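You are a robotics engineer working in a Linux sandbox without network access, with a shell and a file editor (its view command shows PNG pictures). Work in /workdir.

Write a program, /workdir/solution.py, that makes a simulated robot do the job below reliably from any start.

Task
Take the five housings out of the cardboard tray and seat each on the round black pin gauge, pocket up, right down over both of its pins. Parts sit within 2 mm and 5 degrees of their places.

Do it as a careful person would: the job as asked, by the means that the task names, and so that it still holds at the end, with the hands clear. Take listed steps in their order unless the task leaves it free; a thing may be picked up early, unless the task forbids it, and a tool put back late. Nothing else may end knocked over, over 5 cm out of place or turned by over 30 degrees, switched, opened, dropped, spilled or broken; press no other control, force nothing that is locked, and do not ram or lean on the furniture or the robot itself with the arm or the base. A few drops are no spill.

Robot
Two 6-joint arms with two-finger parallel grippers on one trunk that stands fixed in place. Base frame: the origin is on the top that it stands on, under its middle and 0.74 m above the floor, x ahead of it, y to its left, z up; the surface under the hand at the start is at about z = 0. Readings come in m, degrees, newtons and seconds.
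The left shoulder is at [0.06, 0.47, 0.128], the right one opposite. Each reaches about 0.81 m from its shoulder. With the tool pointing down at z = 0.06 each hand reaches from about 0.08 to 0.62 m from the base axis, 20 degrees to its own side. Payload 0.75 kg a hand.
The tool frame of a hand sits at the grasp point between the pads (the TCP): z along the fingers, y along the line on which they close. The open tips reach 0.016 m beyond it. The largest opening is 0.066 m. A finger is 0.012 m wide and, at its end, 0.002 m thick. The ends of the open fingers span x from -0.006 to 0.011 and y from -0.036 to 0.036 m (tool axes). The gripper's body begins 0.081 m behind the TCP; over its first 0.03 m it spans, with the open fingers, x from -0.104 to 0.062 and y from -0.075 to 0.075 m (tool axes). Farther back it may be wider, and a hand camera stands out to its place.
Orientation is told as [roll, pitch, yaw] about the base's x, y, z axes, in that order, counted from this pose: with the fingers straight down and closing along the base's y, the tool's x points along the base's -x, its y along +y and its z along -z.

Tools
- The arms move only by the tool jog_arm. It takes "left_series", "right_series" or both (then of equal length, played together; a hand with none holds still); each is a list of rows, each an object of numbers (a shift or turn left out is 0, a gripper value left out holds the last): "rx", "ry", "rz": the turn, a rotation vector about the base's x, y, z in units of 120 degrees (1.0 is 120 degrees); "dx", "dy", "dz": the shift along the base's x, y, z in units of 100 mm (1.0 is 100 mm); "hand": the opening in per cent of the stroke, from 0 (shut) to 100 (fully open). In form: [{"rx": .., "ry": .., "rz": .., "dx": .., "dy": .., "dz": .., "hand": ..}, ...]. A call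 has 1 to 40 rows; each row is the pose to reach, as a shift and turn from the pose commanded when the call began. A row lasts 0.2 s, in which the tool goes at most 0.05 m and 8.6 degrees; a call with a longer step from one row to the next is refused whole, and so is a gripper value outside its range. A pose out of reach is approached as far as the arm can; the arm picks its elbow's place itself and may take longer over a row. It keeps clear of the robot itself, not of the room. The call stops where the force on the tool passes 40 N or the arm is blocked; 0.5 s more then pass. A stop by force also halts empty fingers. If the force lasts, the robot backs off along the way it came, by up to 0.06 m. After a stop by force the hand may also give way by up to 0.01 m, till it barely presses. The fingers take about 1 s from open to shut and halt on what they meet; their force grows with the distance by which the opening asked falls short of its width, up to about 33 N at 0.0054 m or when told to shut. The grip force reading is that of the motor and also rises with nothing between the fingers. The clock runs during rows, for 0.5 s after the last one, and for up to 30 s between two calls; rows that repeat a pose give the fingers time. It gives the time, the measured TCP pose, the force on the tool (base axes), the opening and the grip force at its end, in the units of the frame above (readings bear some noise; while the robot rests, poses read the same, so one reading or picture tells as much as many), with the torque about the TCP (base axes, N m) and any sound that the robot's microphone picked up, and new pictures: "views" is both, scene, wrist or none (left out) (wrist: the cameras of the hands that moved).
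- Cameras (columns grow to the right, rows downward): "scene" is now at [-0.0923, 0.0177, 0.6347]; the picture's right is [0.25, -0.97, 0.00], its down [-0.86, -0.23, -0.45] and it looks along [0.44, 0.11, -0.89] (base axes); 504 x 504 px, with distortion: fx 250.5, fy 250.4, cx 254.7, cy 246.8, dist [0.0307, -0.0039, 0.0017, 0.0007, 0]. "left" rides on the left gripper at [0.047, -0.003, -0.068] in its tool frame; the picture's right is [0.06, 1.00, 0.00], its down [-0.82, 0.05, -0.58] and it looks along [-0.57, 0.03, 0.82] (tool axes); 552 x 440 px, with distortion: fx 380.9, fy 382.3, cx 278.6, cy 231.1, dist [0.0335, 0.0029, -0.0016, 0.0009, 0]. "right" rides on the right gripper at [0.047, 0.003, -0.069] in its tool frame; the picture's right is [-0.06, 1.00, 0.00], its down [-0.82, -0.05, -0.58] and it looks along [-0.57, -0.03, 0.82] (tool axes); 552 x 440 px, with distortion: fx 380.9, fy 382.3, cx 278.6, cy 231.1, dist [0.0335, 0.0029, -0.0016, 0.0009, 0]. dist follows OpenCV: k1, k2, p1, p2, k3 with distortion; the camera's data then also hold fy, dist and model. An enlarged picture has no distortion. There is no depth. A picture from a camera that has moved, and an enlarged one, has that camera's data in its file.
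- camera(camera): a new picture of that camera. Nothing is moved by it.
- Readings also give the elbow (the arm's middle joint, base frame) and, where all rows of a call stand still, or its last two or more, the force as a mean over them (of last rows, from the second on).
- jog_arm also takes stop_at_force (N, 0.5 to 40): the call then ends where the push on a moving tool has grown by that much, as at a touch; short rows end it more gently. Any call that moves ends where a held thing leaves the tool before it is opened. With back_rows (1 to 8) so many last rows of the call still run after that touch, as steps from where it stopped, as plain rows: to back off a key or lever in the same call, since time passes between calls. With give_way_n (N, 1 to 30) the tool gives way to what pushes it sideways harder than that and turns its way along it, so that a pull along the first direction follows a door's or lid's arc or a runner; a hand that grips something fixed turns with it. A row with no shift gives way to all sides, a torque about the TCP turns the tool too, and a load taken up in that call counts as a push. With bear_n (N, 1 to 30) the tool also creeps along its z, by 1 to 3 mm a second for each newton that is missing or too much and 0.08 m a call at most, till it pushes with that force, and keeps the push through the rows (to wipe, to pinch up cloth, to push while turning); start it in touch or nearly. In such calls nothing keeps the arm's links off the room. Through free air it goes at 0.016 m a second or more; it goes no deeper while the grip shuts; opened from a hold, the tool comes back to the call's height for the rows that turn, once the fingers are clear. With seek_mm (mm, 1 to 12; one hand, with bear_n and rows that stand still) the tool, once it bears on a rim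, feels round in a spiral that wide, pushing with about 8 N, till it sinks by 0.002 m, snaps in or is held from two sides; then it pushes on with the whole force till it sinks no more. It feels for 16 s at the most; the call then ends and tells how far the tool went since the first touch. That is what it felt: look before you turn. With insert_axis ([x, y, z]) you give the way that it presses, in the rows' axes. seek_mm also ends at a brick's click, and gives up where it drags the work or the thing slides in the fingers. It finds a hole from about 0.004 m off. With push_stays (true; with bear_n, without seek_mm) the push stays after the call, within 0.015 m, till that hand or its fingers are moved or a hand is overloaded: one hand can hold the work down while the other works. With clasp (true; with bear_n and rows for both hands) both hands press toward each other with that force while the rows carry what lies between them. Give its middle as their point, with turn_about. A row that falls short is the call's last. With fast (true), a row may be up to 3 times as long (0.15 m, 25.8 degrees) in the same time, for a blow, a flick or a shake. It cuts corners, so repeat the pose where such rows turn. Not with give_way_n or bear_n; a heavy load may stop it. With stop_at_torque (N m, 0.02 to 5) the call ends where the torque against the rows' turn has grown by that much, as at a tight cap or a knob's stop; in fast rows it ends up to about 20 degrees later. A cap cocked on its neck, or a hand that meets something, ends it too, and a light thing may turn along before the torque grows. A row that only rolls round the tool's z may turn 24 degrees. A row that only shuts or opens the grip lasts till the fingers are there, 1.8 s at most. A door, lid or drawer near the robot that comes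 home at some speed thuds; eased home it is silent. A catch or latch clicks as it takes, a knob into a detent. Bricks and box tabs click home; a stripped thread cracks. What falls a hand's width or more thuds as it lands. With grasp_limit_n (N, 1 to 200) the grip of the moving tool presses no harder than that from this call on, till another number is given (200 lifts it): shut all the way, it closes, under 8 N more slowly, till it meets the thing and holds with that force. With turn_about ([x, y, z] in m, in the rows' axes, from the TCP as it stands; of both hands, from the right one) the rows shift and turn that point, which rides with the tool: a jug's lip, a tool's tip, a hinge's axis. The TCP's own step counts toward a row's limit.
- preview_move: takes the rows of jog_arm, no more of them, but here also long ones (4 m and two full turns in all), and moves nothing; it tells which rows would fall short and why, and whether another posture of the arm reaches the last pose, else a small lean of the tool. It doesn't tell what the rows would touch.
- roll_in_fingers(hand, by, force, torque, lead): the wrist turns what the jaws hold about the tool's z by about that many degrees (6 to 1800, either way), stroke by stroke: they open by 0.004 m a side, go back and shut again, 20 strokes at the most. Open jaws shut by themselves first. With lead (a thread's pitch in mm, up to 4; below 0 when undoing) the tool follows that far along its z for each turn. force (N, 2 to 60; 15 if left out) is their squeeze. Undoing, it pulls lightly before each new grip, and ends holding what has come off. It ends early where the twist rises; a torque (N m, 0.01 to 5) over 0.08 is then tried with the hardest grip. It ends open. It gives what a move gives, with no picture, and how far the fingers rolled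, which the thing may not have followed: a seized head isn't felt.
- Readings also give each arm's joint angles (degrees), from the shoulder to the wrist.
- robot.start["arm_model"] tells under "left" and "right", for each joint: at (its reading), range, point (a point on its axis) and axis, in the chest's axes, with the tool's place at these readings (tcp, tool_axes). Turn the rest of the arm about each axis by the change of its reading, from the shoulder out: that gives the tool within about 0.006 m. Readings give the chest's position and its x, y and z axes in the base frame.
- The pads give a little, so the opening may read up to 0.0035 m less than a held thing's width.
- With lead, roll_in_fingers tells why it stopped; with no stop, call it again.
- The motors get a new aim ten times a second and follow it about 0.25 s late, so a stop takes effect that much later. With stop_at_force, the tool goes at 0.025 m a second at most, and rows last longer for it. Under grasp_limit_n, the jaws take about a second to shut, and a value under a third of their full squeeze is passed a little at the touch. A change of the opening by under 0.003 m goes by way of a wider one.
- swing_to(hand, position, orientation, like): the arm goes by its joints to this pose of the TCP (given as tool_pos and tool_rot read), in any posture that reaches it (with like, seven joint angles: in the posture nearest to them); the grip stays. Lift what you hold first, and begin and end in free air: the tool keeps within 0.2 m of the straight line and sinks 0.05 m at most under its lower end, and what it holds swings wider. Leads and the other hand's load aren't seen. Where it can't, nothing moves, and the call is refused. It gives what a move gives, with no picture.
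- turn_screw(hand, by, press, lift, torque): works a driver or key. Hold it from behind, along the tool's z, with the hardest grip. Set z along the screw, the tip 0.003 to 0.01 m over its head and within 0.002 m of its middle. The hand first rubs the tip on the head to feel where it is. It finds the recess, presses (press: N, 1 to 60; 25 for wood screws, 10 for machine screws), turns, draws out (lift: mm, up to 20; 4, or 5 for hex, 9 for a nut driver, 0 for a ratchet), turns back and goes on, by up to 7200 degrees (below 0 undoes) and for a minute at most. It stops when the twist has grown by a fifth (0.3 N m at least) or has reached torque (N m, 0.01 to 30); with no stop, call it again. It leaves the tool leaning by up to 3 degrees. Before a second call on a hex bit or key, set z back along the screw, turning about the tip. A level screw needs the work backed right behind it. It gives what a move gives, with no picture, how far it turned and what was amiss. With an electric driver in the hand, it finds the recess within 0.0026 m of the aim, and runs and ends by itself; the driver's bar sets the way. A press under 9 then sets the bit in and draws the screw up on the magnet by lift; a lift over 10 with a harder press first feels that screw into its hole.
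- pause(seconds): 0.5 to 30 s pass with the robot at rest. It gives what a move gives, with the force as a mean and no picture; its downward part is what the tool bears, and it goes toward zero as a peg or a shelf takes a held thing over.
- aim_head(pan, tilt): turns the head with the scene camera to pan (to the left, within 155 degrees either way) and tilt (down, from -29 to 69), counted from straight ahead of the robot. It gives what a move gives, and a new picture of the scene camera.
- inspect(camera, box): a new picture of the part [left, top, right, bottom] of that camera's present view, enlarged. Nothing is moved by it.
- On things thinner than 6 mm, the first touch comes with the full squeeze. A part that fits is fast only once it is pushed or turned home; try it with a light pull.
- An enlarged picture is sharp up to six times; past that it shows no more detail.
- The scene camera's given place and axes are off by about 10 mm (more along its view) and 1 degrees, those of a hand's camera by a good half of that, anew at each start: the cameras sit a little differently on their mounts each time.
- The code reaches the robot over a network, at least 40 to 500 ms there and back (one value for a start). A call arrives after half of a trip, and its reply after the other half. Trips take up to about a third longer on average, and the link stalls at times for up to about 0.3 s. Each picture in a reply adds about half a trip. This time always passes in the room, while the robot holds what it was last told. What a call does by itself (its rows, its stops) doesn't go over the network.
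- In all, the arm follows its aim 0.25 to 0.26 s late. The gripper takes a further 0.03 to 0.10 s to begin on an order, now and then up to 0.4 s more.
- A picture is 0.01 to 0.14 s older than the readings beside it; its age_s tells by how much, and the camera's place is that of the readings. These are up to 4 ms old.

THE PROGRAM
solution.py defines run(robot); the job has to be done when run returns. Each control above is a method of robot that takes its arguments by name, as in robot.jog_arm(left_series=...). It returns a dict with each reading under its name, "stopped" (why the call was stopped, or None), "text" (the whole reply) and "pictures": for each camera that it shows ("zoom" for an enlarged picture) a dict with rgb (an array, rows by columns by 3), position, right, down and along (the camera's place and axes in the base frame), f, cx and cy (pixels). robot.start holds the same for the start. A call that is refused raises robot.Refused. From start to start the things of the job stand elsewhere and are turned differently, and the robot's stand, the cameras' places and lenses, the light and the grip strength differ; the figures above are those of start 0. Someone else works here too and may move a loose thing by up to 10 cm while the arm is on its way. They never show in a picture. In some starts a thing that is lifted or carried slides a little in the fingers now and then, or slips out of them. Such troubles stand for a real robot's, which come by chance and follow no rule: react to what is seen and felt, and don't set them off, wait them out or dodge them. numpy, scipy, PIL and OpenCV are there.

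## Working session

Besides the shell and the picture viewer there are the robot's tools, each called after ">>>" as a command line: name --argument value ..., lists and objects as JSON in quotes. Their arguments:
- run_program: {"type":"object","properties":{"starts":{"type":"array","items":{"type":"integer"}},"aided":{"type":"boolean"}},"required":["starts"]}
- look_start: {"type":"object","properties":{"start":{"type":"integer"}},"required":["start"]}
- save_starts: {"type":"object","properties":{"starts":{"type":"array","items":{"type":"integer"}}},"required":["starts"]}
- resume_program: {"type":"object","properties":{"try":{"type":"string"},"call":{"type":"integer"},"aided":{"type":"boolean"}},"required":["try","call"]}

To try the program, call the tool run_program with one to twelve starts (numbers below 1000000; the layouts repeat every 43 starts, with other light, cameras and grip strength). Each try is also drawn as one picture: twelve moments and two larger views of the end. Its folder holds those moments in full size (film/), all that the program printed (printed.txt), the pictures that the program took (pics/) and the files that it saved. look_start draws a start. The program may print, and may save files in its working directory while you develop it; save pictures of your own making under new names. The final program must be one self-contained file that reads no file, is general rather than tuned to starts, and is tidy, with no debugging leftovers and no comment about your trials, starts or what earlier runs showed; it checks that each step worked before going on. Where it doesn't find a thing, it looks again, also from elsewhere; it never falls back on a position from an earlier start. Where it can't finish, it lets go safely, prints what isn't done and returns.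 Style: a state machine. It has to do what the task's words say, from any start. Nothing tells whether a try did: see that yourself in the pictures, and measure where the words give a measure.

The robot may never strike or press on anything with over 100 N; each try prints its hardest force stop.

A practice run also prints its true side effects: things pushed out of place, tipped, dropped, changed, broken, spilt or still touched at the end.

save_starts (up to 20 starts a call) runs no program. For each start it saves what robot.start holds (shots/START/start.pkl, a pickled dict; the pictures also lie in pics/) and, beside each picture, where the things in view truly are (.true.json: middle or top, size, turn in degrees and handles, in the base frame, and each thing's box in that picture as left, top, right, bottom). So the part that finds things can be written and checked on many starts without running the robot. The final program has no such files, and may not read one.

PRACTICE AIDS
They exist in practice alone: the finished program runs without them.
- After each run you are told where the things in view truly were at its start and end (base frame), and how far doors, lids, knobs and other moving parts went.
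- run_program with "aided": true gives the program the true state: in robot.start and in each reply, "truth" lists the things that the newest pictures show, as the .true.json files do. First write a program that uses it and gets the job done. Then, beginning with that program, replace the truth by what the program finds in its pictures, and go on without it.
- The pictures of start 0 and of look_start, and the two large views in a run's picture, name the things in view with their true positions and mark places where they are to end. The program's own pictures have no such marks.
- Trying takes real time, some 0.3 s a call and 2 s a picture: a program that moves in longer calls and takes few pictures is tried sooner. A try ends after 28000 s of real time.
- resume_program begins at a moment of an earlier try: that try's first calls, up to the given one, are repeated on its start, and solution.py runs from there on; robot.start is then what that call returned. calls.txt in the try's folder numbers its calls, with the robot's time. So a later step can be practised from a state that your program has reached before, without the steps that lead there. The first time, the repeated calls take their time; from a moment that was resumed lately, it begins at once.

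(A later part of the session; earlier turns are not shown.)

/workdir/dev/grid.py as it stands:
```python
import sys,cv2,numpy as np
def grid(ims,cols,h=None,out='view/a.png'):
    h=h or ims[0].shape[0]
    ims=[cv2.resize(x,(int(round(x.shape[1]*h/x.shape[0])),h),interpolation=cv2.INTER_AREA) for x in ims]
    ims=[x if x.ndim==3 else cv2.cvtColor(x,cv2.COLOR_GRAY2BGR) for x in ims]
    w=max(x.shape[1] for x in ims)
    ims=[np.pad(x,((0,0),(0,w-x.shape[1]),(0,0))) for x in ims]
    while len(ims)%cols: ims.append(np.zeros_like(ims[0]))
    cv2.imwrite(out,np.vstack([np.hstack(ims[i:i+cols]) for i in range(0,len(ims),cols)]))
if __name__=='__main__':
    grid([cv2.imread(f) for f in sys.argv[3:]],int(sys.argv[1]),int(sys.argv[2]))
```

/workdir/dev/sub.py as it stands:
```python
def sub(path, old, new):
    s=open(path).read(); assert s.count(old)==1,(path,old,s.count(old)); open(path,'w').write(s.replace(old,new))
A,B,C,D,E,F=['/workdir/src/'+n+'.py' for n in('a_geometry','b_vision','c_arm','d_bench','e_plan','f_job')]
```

```bash
cd /workdir; cut -c1-200 runs/014_start0/diag.txt | head -70
```

```text
[0] prepare
[7] locate_gauge
[9] meet_gauge
[11]     gauge q0.87 off [6.6, -2.7, 1.4, -0.9, -1.5, -0.6]  F [0.6, 0.3, -0.9]
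[11] survey
[15]    loose ['(284.0,298.2,3.0 y54.7 t0.0)', '(371.4,344.5,3.0 y-130.1 t0.0)', '(325.5,460.5,3.0 y-139.7 t0.0)', '(329.1,167.0,3.0 y-19.9 t0.0)', '(208.9,132.4,3.0 y-59.6 t0.0)'] placed []
[15] choose
[15]    move left (208.9,132.4,3.0 y-59.6 t0.0) pinch 90 0 -> (180.0,-10.0,0.0 y15.0 t0.0) None
[15] approach
[18]     housing q0.86 off [-2.2, -4.2, 3.3, -7.5, 0.7, 2.6] grip-goal [-3.4, 0.1, 99.6, 7.5, -0.7, -2.7] F [-1.7, 3.3, -2.8]
[18]    move left (208.9,132.4,3.0 y-59.6 t0.0) pinch 90 0 -> (180.0,-10.0,0.0 y15.0 t0.0) None
[18] take
[23]     housing q0.80 off [-2.9, -3.9, -3.6, 0.7, -0.5, 0.1] grip-goal [3.2, 4.3, 63.9, -0.8, 0.7, -0.1] F [0.6, -1.8, -0.5]
[27]     housing q0.74 off [1.2, -4.7, -1.0, -0.8, 0.1, -1.1] grip-goal [-1.5, 4.4, 23.0, 0.7, -0.1, 1.2] F [-1.1, 1.5, -2.3]
[30]     housing q0.72 off [0.0, -2.9, 0.5, 0.1, -0.6, -0.1] grip-goal [0.1, 3.3, -0.4, -0.1, 0.6, 0.1] F [-0.8, -0.5, -1.0]
[34]     held q0.69 change [-0.2, 0.7, -0.3, -1.9, 0.7, -2.5] vs plan [0.2, 0.6, -0.4, -1.5, 1.3, -2.7] w 0.0036 z 3.3
[34] carry
[36]     held q0.72 change [0.4, 0.3, -0.5, -1.7, 0.4, -0.2] vs plan [0.6, 1.0, -0.9, -3.2, 1.7, -3.0] w 0.0036 z 75.8
[37] set_down
[38]     held q0.65 change [0.1, 0.1, -0.0, -1.1, 0.3, -0.3] vs plan [0.7, 1.0, -0.9, -4.3, 1.9, -3.3] w 0.0036 z 73.5
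[46] survey
[52]    loose ['(284.0,298.2,3.0 y54.8 t0.0)', '(371.4,344.5,3.0 y-130.0 t0.0)', '(325.5,460.5,3.0 y-139.7 t0.0)', '(329.1,167.0,3.0 y-19.9 t0.0)', '(174.9,-12.6,0.0 y12.2 t0.0)'] placed []
[52] choose
[52]    move right (174.9,-12.6,0.0 y12.2 t0.0) diam 0 0 -> (273.5,-174.9,17.5 y36.5 t0.0) 3
[52] approach
[55]     housing q0.90 off [-1.2, 0.8, 0.1, 0.6, 1.0, 0.0] grip-goal [-11.2, -2.4, 98.4, -0.9, -0.8, -0.2] F [1.3, 4.1, 1.7]
[55]    move right (174.9,-12.6,0.0 y12.2 t0.0) diam 0 0 -> (273.5,-174.9,17.5 y36.5 t0.0) 3
[55] take
[60]     housing q0.90 off [-0.6, 0.7, -0.7, -0.3, -0.3, 0.2] grip-goal [0.5, -1.0, 58.9, 0.0, 0.4, -0.3] F [-1.2, -2.7, -2.4]
[64]     housing q0.90 off [-0.4, 0.2, 0.0, -0.5, -0.2, -0.2] grip-goal [0.5, -0.6, 22.5, 0.5, 0.3, 0.1] F [0.1, 1.0, 1.1]
[67]     housing q0.89 off [0.3, -0.0, -0.3, 0.2, -0.4, 0.2] grip-goal [-0.1, -0.1, 1.3, -0.3, 0.0, -0.3] F [-0.8, -4.7, -1.5]
[71]     held q0.88 change [0.3, 0.1, -0.1, -0.0, 0.3, 0.0] vs plan [0.4, 0.0, -0.8, -0.4, 0.2, -0.0] w 0.0499 z 0.1
[71] carry
[73]     held q0.83 change [-0.1, -0.0, 0.1, -0.2, -0.1, 0.1] vs plan [0.3, 0.0, -0.7, -0.6, 0.1, 0.0] w 0.0499 z 53.8
[74] line_up
[75]     held q0.91 change [0.0, 0.0, -0.1, 0.4, -0.0, 0.1] vs plan [0.3, 0.0, -0.8, -0.2, 0.1, 0.2] w 0.0499 z 60.6
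[75]     gauge q0.75 off [0.2, -1.1, 0.1, -0.0, 0.0, -0.2] held-goal [-0.2, 2.3, 43.0, -0.2, -0.4, 0.2] F [-1.2, 0.7, -2.7]
[78]     held q0.91 change [-0.0, 0.0, 0.0, -0.1, -0.0, -0.0] vs plan [0.3, 0.0, -0.8, -0.3, 0.1, 0.1] w 0.0499 z 44.8
[78]     gauge q0.72 off [-0.2, -0.0, 0.0, 0.0, 0.0, 0.1] held-goal [0.3, 0.2, 27.3, -0.1, -0.1, -0.0] F [2.6, 2.1, -1.1]
[83]     held q0.91 change [0.0, -0.0, -0.0, 0.0, 0.1, -0.0] vs plan [0.3, 0.0, -0.8, -0.2, 0.1, 0.1] w 0.0499 z 34.3
[83]     gauge q0.66 off [-0.0, 0.1, 0.3, 0.1, -0.1, -0.1] held-goal [-0.2, -0.1, 16.7, -0.1, 0.2, 0.4] F [-0.3, -0.6, -2.9]
[83] lower
[85]     held q0.91 change [0.0, -0.0, -0.0, -0.0, 0.1, 0.0] vs plan [0.4, 0.0, -0.9, -0.2, 0.2, 0.1] w 0.0499 z 27.7
[85]     gauge q0.65 off [0.1, 0.0, -0.1, -0.0, 0.0, -0.0] held-goal [0.4, 1.4, 10.3, -0.1, 0.4, -0.1] F [2.4, 3.0, 0.4]
[87]     held q0.88 change [0.0, 0.0, -0.0, 0.0, 0.1, -0.0] vs plan [0.4, 0.0, -0.9, -0.2, 0.2, 0.1] w 0.0499 z 22.5
[87]     gauge q0.69 off [0.1, 0.0, 0.0, -0.1, 0.0, 0.0] held-goal [0.2, 0.5, 5.0, 0.5, -0.1, -0.1] F [-0.4, -1.8, -1.7]
[89]     held q0.89 change [-0.0, -0.0, 0.0, 0.1, -0.1, 0.0] vs plan [0.4, 0.0, -0.9, -0.1, 0.2, 0.1] w 0.0499 z 17.2
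[89]     gauge q0.74 off [-0.1, -0.1, -0.1, -0.0, -0.1, -0.0] held-goal [0.3, 0.4, -0.2, 0.0, 0.0, -0.1] F [-0.4, -1.2, 2.1]
[89] release
[92] survey
[97]    loose ['(284.0,298.2,3.0 y54.7 t0.0)', '(371.4,344.5,3.0 y-130.1 t0.0)', '(325.5,460.5,3.0 y-139.7 t0.0)', '(329.1,167.0,3.0 y-20.0 t0.0)'] placed [3]
[97] choose
[97]    move left (329.1,167.0,3.0 y-20.0 t0.0) diam -15 0 -> (180.0,-10.0,0.0 y75.0 t0.0) None
[97] approach
[100]     housing q0.90 off [-9.3, 9.4, 0.8, 6.7, 3.5, 0.7] grip-goal [-6.8, 10.1, 98.2, -6.6, -3.7, -0.8] F [-2.9, 2.9, -2.9]
[100]    move left (329.1,167.0,3.0 y-20.0 t0.0) diam -15 0 -> (180.0,-10.0,0.0 y75.0 t0.0) None
[100] take
[105]     housing q0.90 off [-0.3, 0.7, -1.5, -0.2, -0.2, 0.0] grip-goal [0.2, -0.7, 62.1, 0.0, 0.1, 0.0] F [0.6, -1.5, 1.0]
[109]     housing q0.88 off [0.6, 0.7, -0.1, -0.8, 0.1, -0.0] grip-goal [-0.2, -0.8, 22.0, 1.0, -0.1, 0.2] F [2.8, -4.0, 0.4]
[113]     housing q0.87 off [0.3, -0.1, -0.6, -0.4, -0.2, -0.0] grip-goal [-0.5, -0.7, -0.2, 0.3, 0.2, -0.0] F [-3.6, 1.5, -2.2]
[117]     held q0.87 change [-0.1, 0.1, -0.4, 0.2, 0.1, 0.1] vs plan [0.3, -0.2, 0.5, 0.6, -0.2, 0.1] w 0.05 z 3.4
[117] carry
[119]     held q0.87 change [0.3, -0.0, 2.3, -0.2, 0.7, -2.4] vs plan [0.6, -0.3, 2.8, 0.4, 0.4, -2.3] w 0.0499 z 71.7
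[120] set_down
[121]     held q0.84 change [-0.2, 0.1, 0.3, -0.8, -0.3, -0.4] vs plan [0.4, -0.2, 3.1, -0.3, 0.2, -2.7] w 0.0499 z 74.4
[129] survey
[135]    loose ['(284.0,298.2,3.0 y54.7 t0.0)', '(325.5,460.5,3.0 y-139.7 t0.0)', '(371.4,344.5,3.0 y-130.1 t0.0)', '(182.4,-9.8,-0.0 y74.4 t0.0)'] placed [3]
[135] choose
[135]    move right (182.4,-9.8,-0.0 y74.4 t0.0) diam 0 0 -> (349.4,-198.8,17.5 y108.5 t0.0) 4
[135] approach
```

```bash
cd /workdir
tail -12 runs/014_start0/diag.txt | cut -c1-200; ls runs/014_start0/ov | tail -4; python3 - <<'EOF'
import sys,glob; sys.path.insert(0,'dev')
import cv2
from grid import grid
fs=sorted(glob.glob('runs/014_start0/ov/*.jpg'))
f=[x for x in fs if x[-8:-4] in('0018','0023','0030','0036','0083','0089')]+fs[-2:]
ims=[cv2.imread(x) for x in f]
ims[0]=cv2.resize(ims[0][20:200,110:336],(552,440),interpolation=cv2.INTER_CUBIC)
grid(ims,4)
EOF
head -50 runs/014_start0/calls.txt | cut -c1-90
```

```text
[261] survey
[265]    loose ['(371.4,344.5,3.0 y-130.1 t0.0)', '(325.5,460.5,3.0 y-139.8 t0.0)'] placed [3, 4, 2]
[265] choose
[265]    move left (371.4,344.5,3.0 y-130.1 t0.0) diam 135 0 -> (180.0,-10.0,0.0 y75.0 t0.0) None
[265] approach
[268]     housing q0.82 off [1.4, -0.3, -0.2, -0.1, -5.6, 1.7] grip-goal [-2.7, -0.4, 101.6, 0.2, 5.5, -1.7] F [-2.1, 0.5, -3.3]
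[268]    move left (371.4,344.5,3.0 y-130.1 t0.0) diam 135 0 -> (180.0,-10.0,0.0 y75.0 t0.0) None
[268] take
[273]     housing q0.74 off [2.4, 2.4, 0.1, -0.3, 0.9, -2.5] grip-goal [-3.8, -3.0, 60.0, 0.1, -1.2, 2.6] F [4.1, -0.6, -0.6]
[277]     housing q0.61 off [3.1, -0.4, 0.4, -0.2, -1.0, -0.1] grip-goal [-2.5, 0.2, 22.1, 0.5, 1.1, 0.4] F [2.1, -0.6, -1.0]
[281] recover
[282] END cpu 85 setbacks 1
0268.jpg
0273.jpg
0277.jpg
0281.jpg
1 1.3 s swing_to
2 3.1 s jog_arm
3 3.5 s camera
4 6.2 s swing_to
5 8.2 s jog_arm
6 8.6 s camera
7 11.4 s aim_head
8 12.0 s camera
9 12.9 s inspect
10 18.4 s jog_arm
11 18.9 s camera
12 24.4 s jog_arm
13 24.8 s camera
14 25.7 s inspect
15 29.4 s inspect
16 35.8 s jog_arm
17 41.0 s jog_arm
18 41.3 s camera
19 45.9 s jog_arm
20 49.1 s jog_arm
21 51.1 s jog_arm
22 53.2 s jog_arm
23 53.6 s camera
24 57.0 s jog_arm
25 59.2 s jog_arm
26 61.4 s jog_arm
27 61.8 s camera
28 64.6 s jog_arm
29 66.7 s jog_arm
30 67.1 s camera
31 69.7 s jog_arm
32 71.8 s jog_arm
33 73.7 s jog_arm
34 74.1 s camera
35 78.4 s jog_arm
36 78.7 s camera
37 84.7 s jog_arm
38 85.1 s camera
39 88.9 s jog_arm
40 91.1 s jog_arm
41 93.2 s jog_arm
42 95.3 s jog_arm
43 97.4 s jog_arm
44 99.5 s jog_arm
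45 101.8 s jog_arm
46 103.7 s jog_arm
47 107.4 s jog_arm
48 114.0 s jog_arm
49 114.3 s camera
50 115.2 s inspect
```

View /workdir/view/a.png

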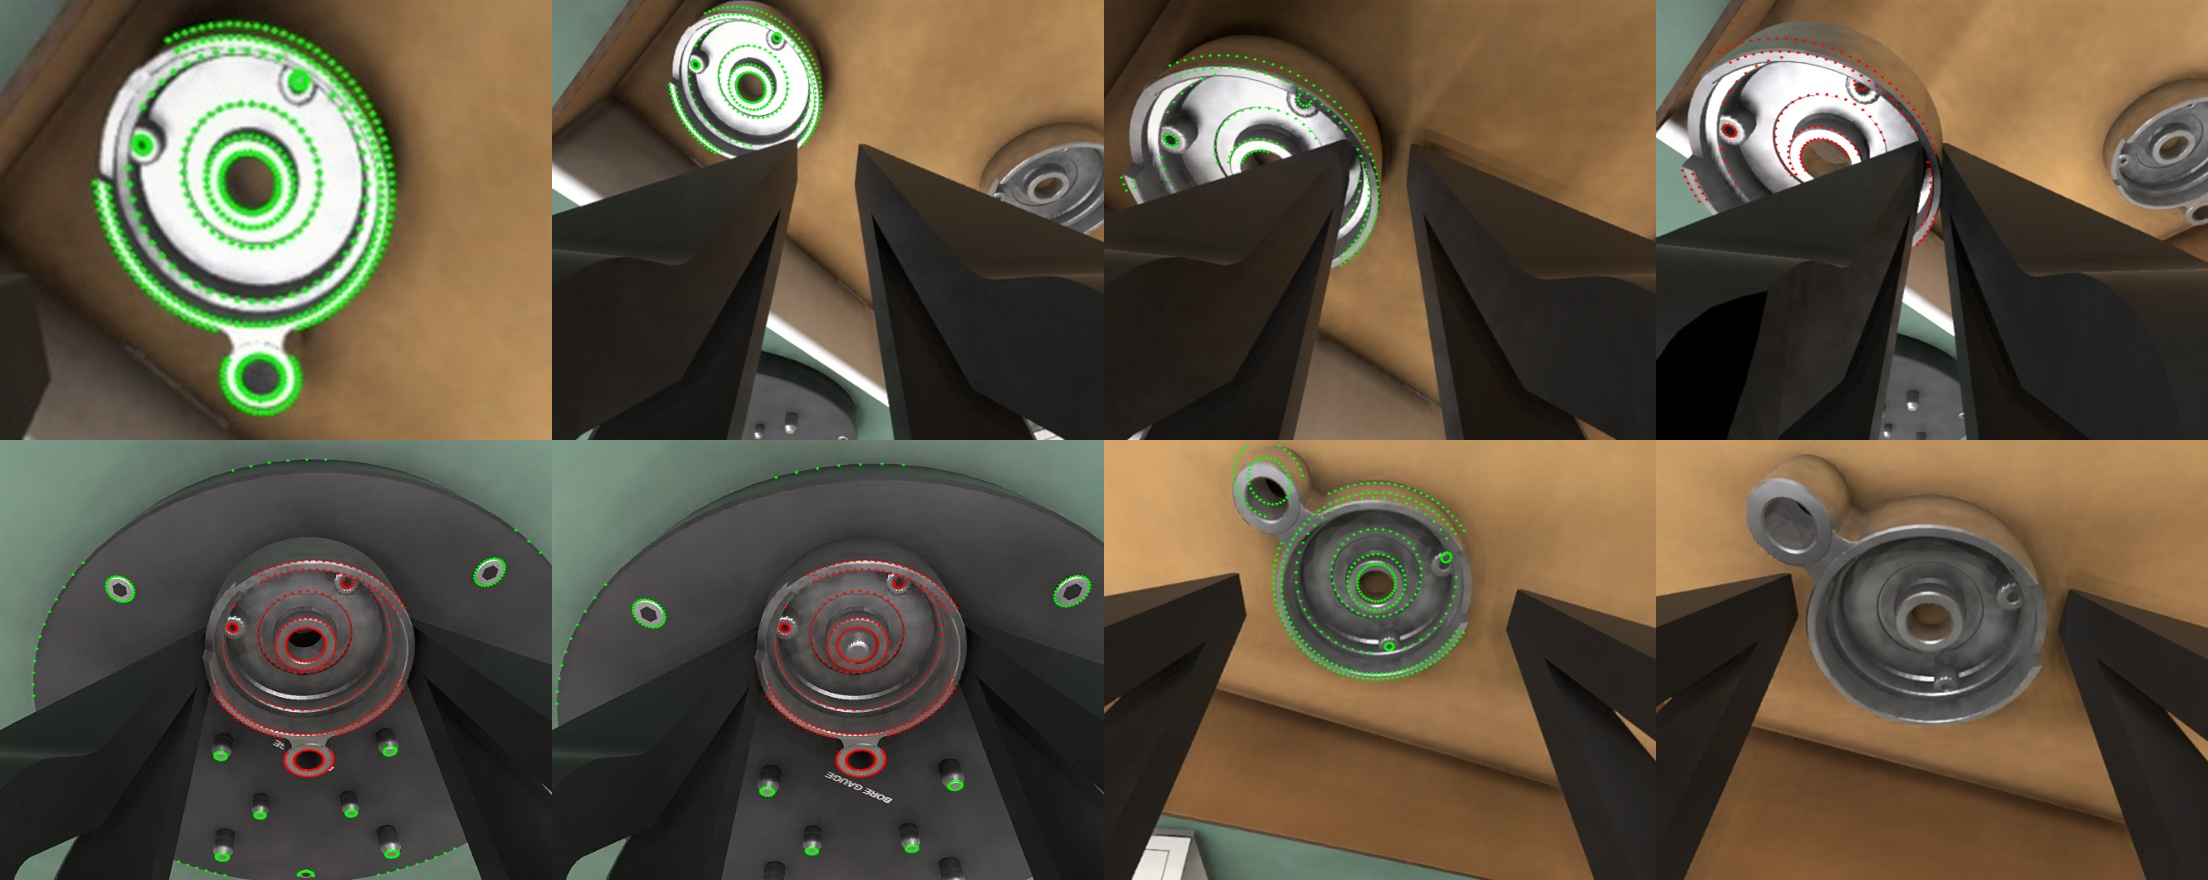

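```bash
cd /workdir && cat build.sh && wc -l src/*.py && ls dev runs
```

```text
#!/bin/bash
# usage: build.sh [dev tail files...]
cd /workdir; cat src/*.py "$@" > solution.py; cat src/*.py > dev/lib.py
  114 src/a_geometry.py
  456 src/b_vision.py
  206 src/c_arm.py
  126 src/d_bench.py
  104 src/e_plan.py
  267 src/f_job.py
 1273 total
dev:
common.py
draw.py
f1.py
f2.py
fi.py
g1.pkl
g1.py
g2.py
grid.py
gv.pkl
h1.pkl
h1.py
h2.pkl
h2.py
hv.pkl
kin.py
lib.py
mont.py
p1.py
plot.py
s1.py
s2.py
stat.py
sub.py
t1.py
t2.py
t3.py
t4.py
t5.py
t6.py
t7.py
tail_ctl.py
tail_dev.py
tail_survey.py

runs:
002_start1
005_start0
006_start0
007_start0
008_start0
009_start0
009_start3
009_start5
010_start0
010_start3
010_start5
010_start9
011_start0
011_start1
011_start31
011_start34
011_start40
011_start9
012_start0
013_start0
014_start0
```

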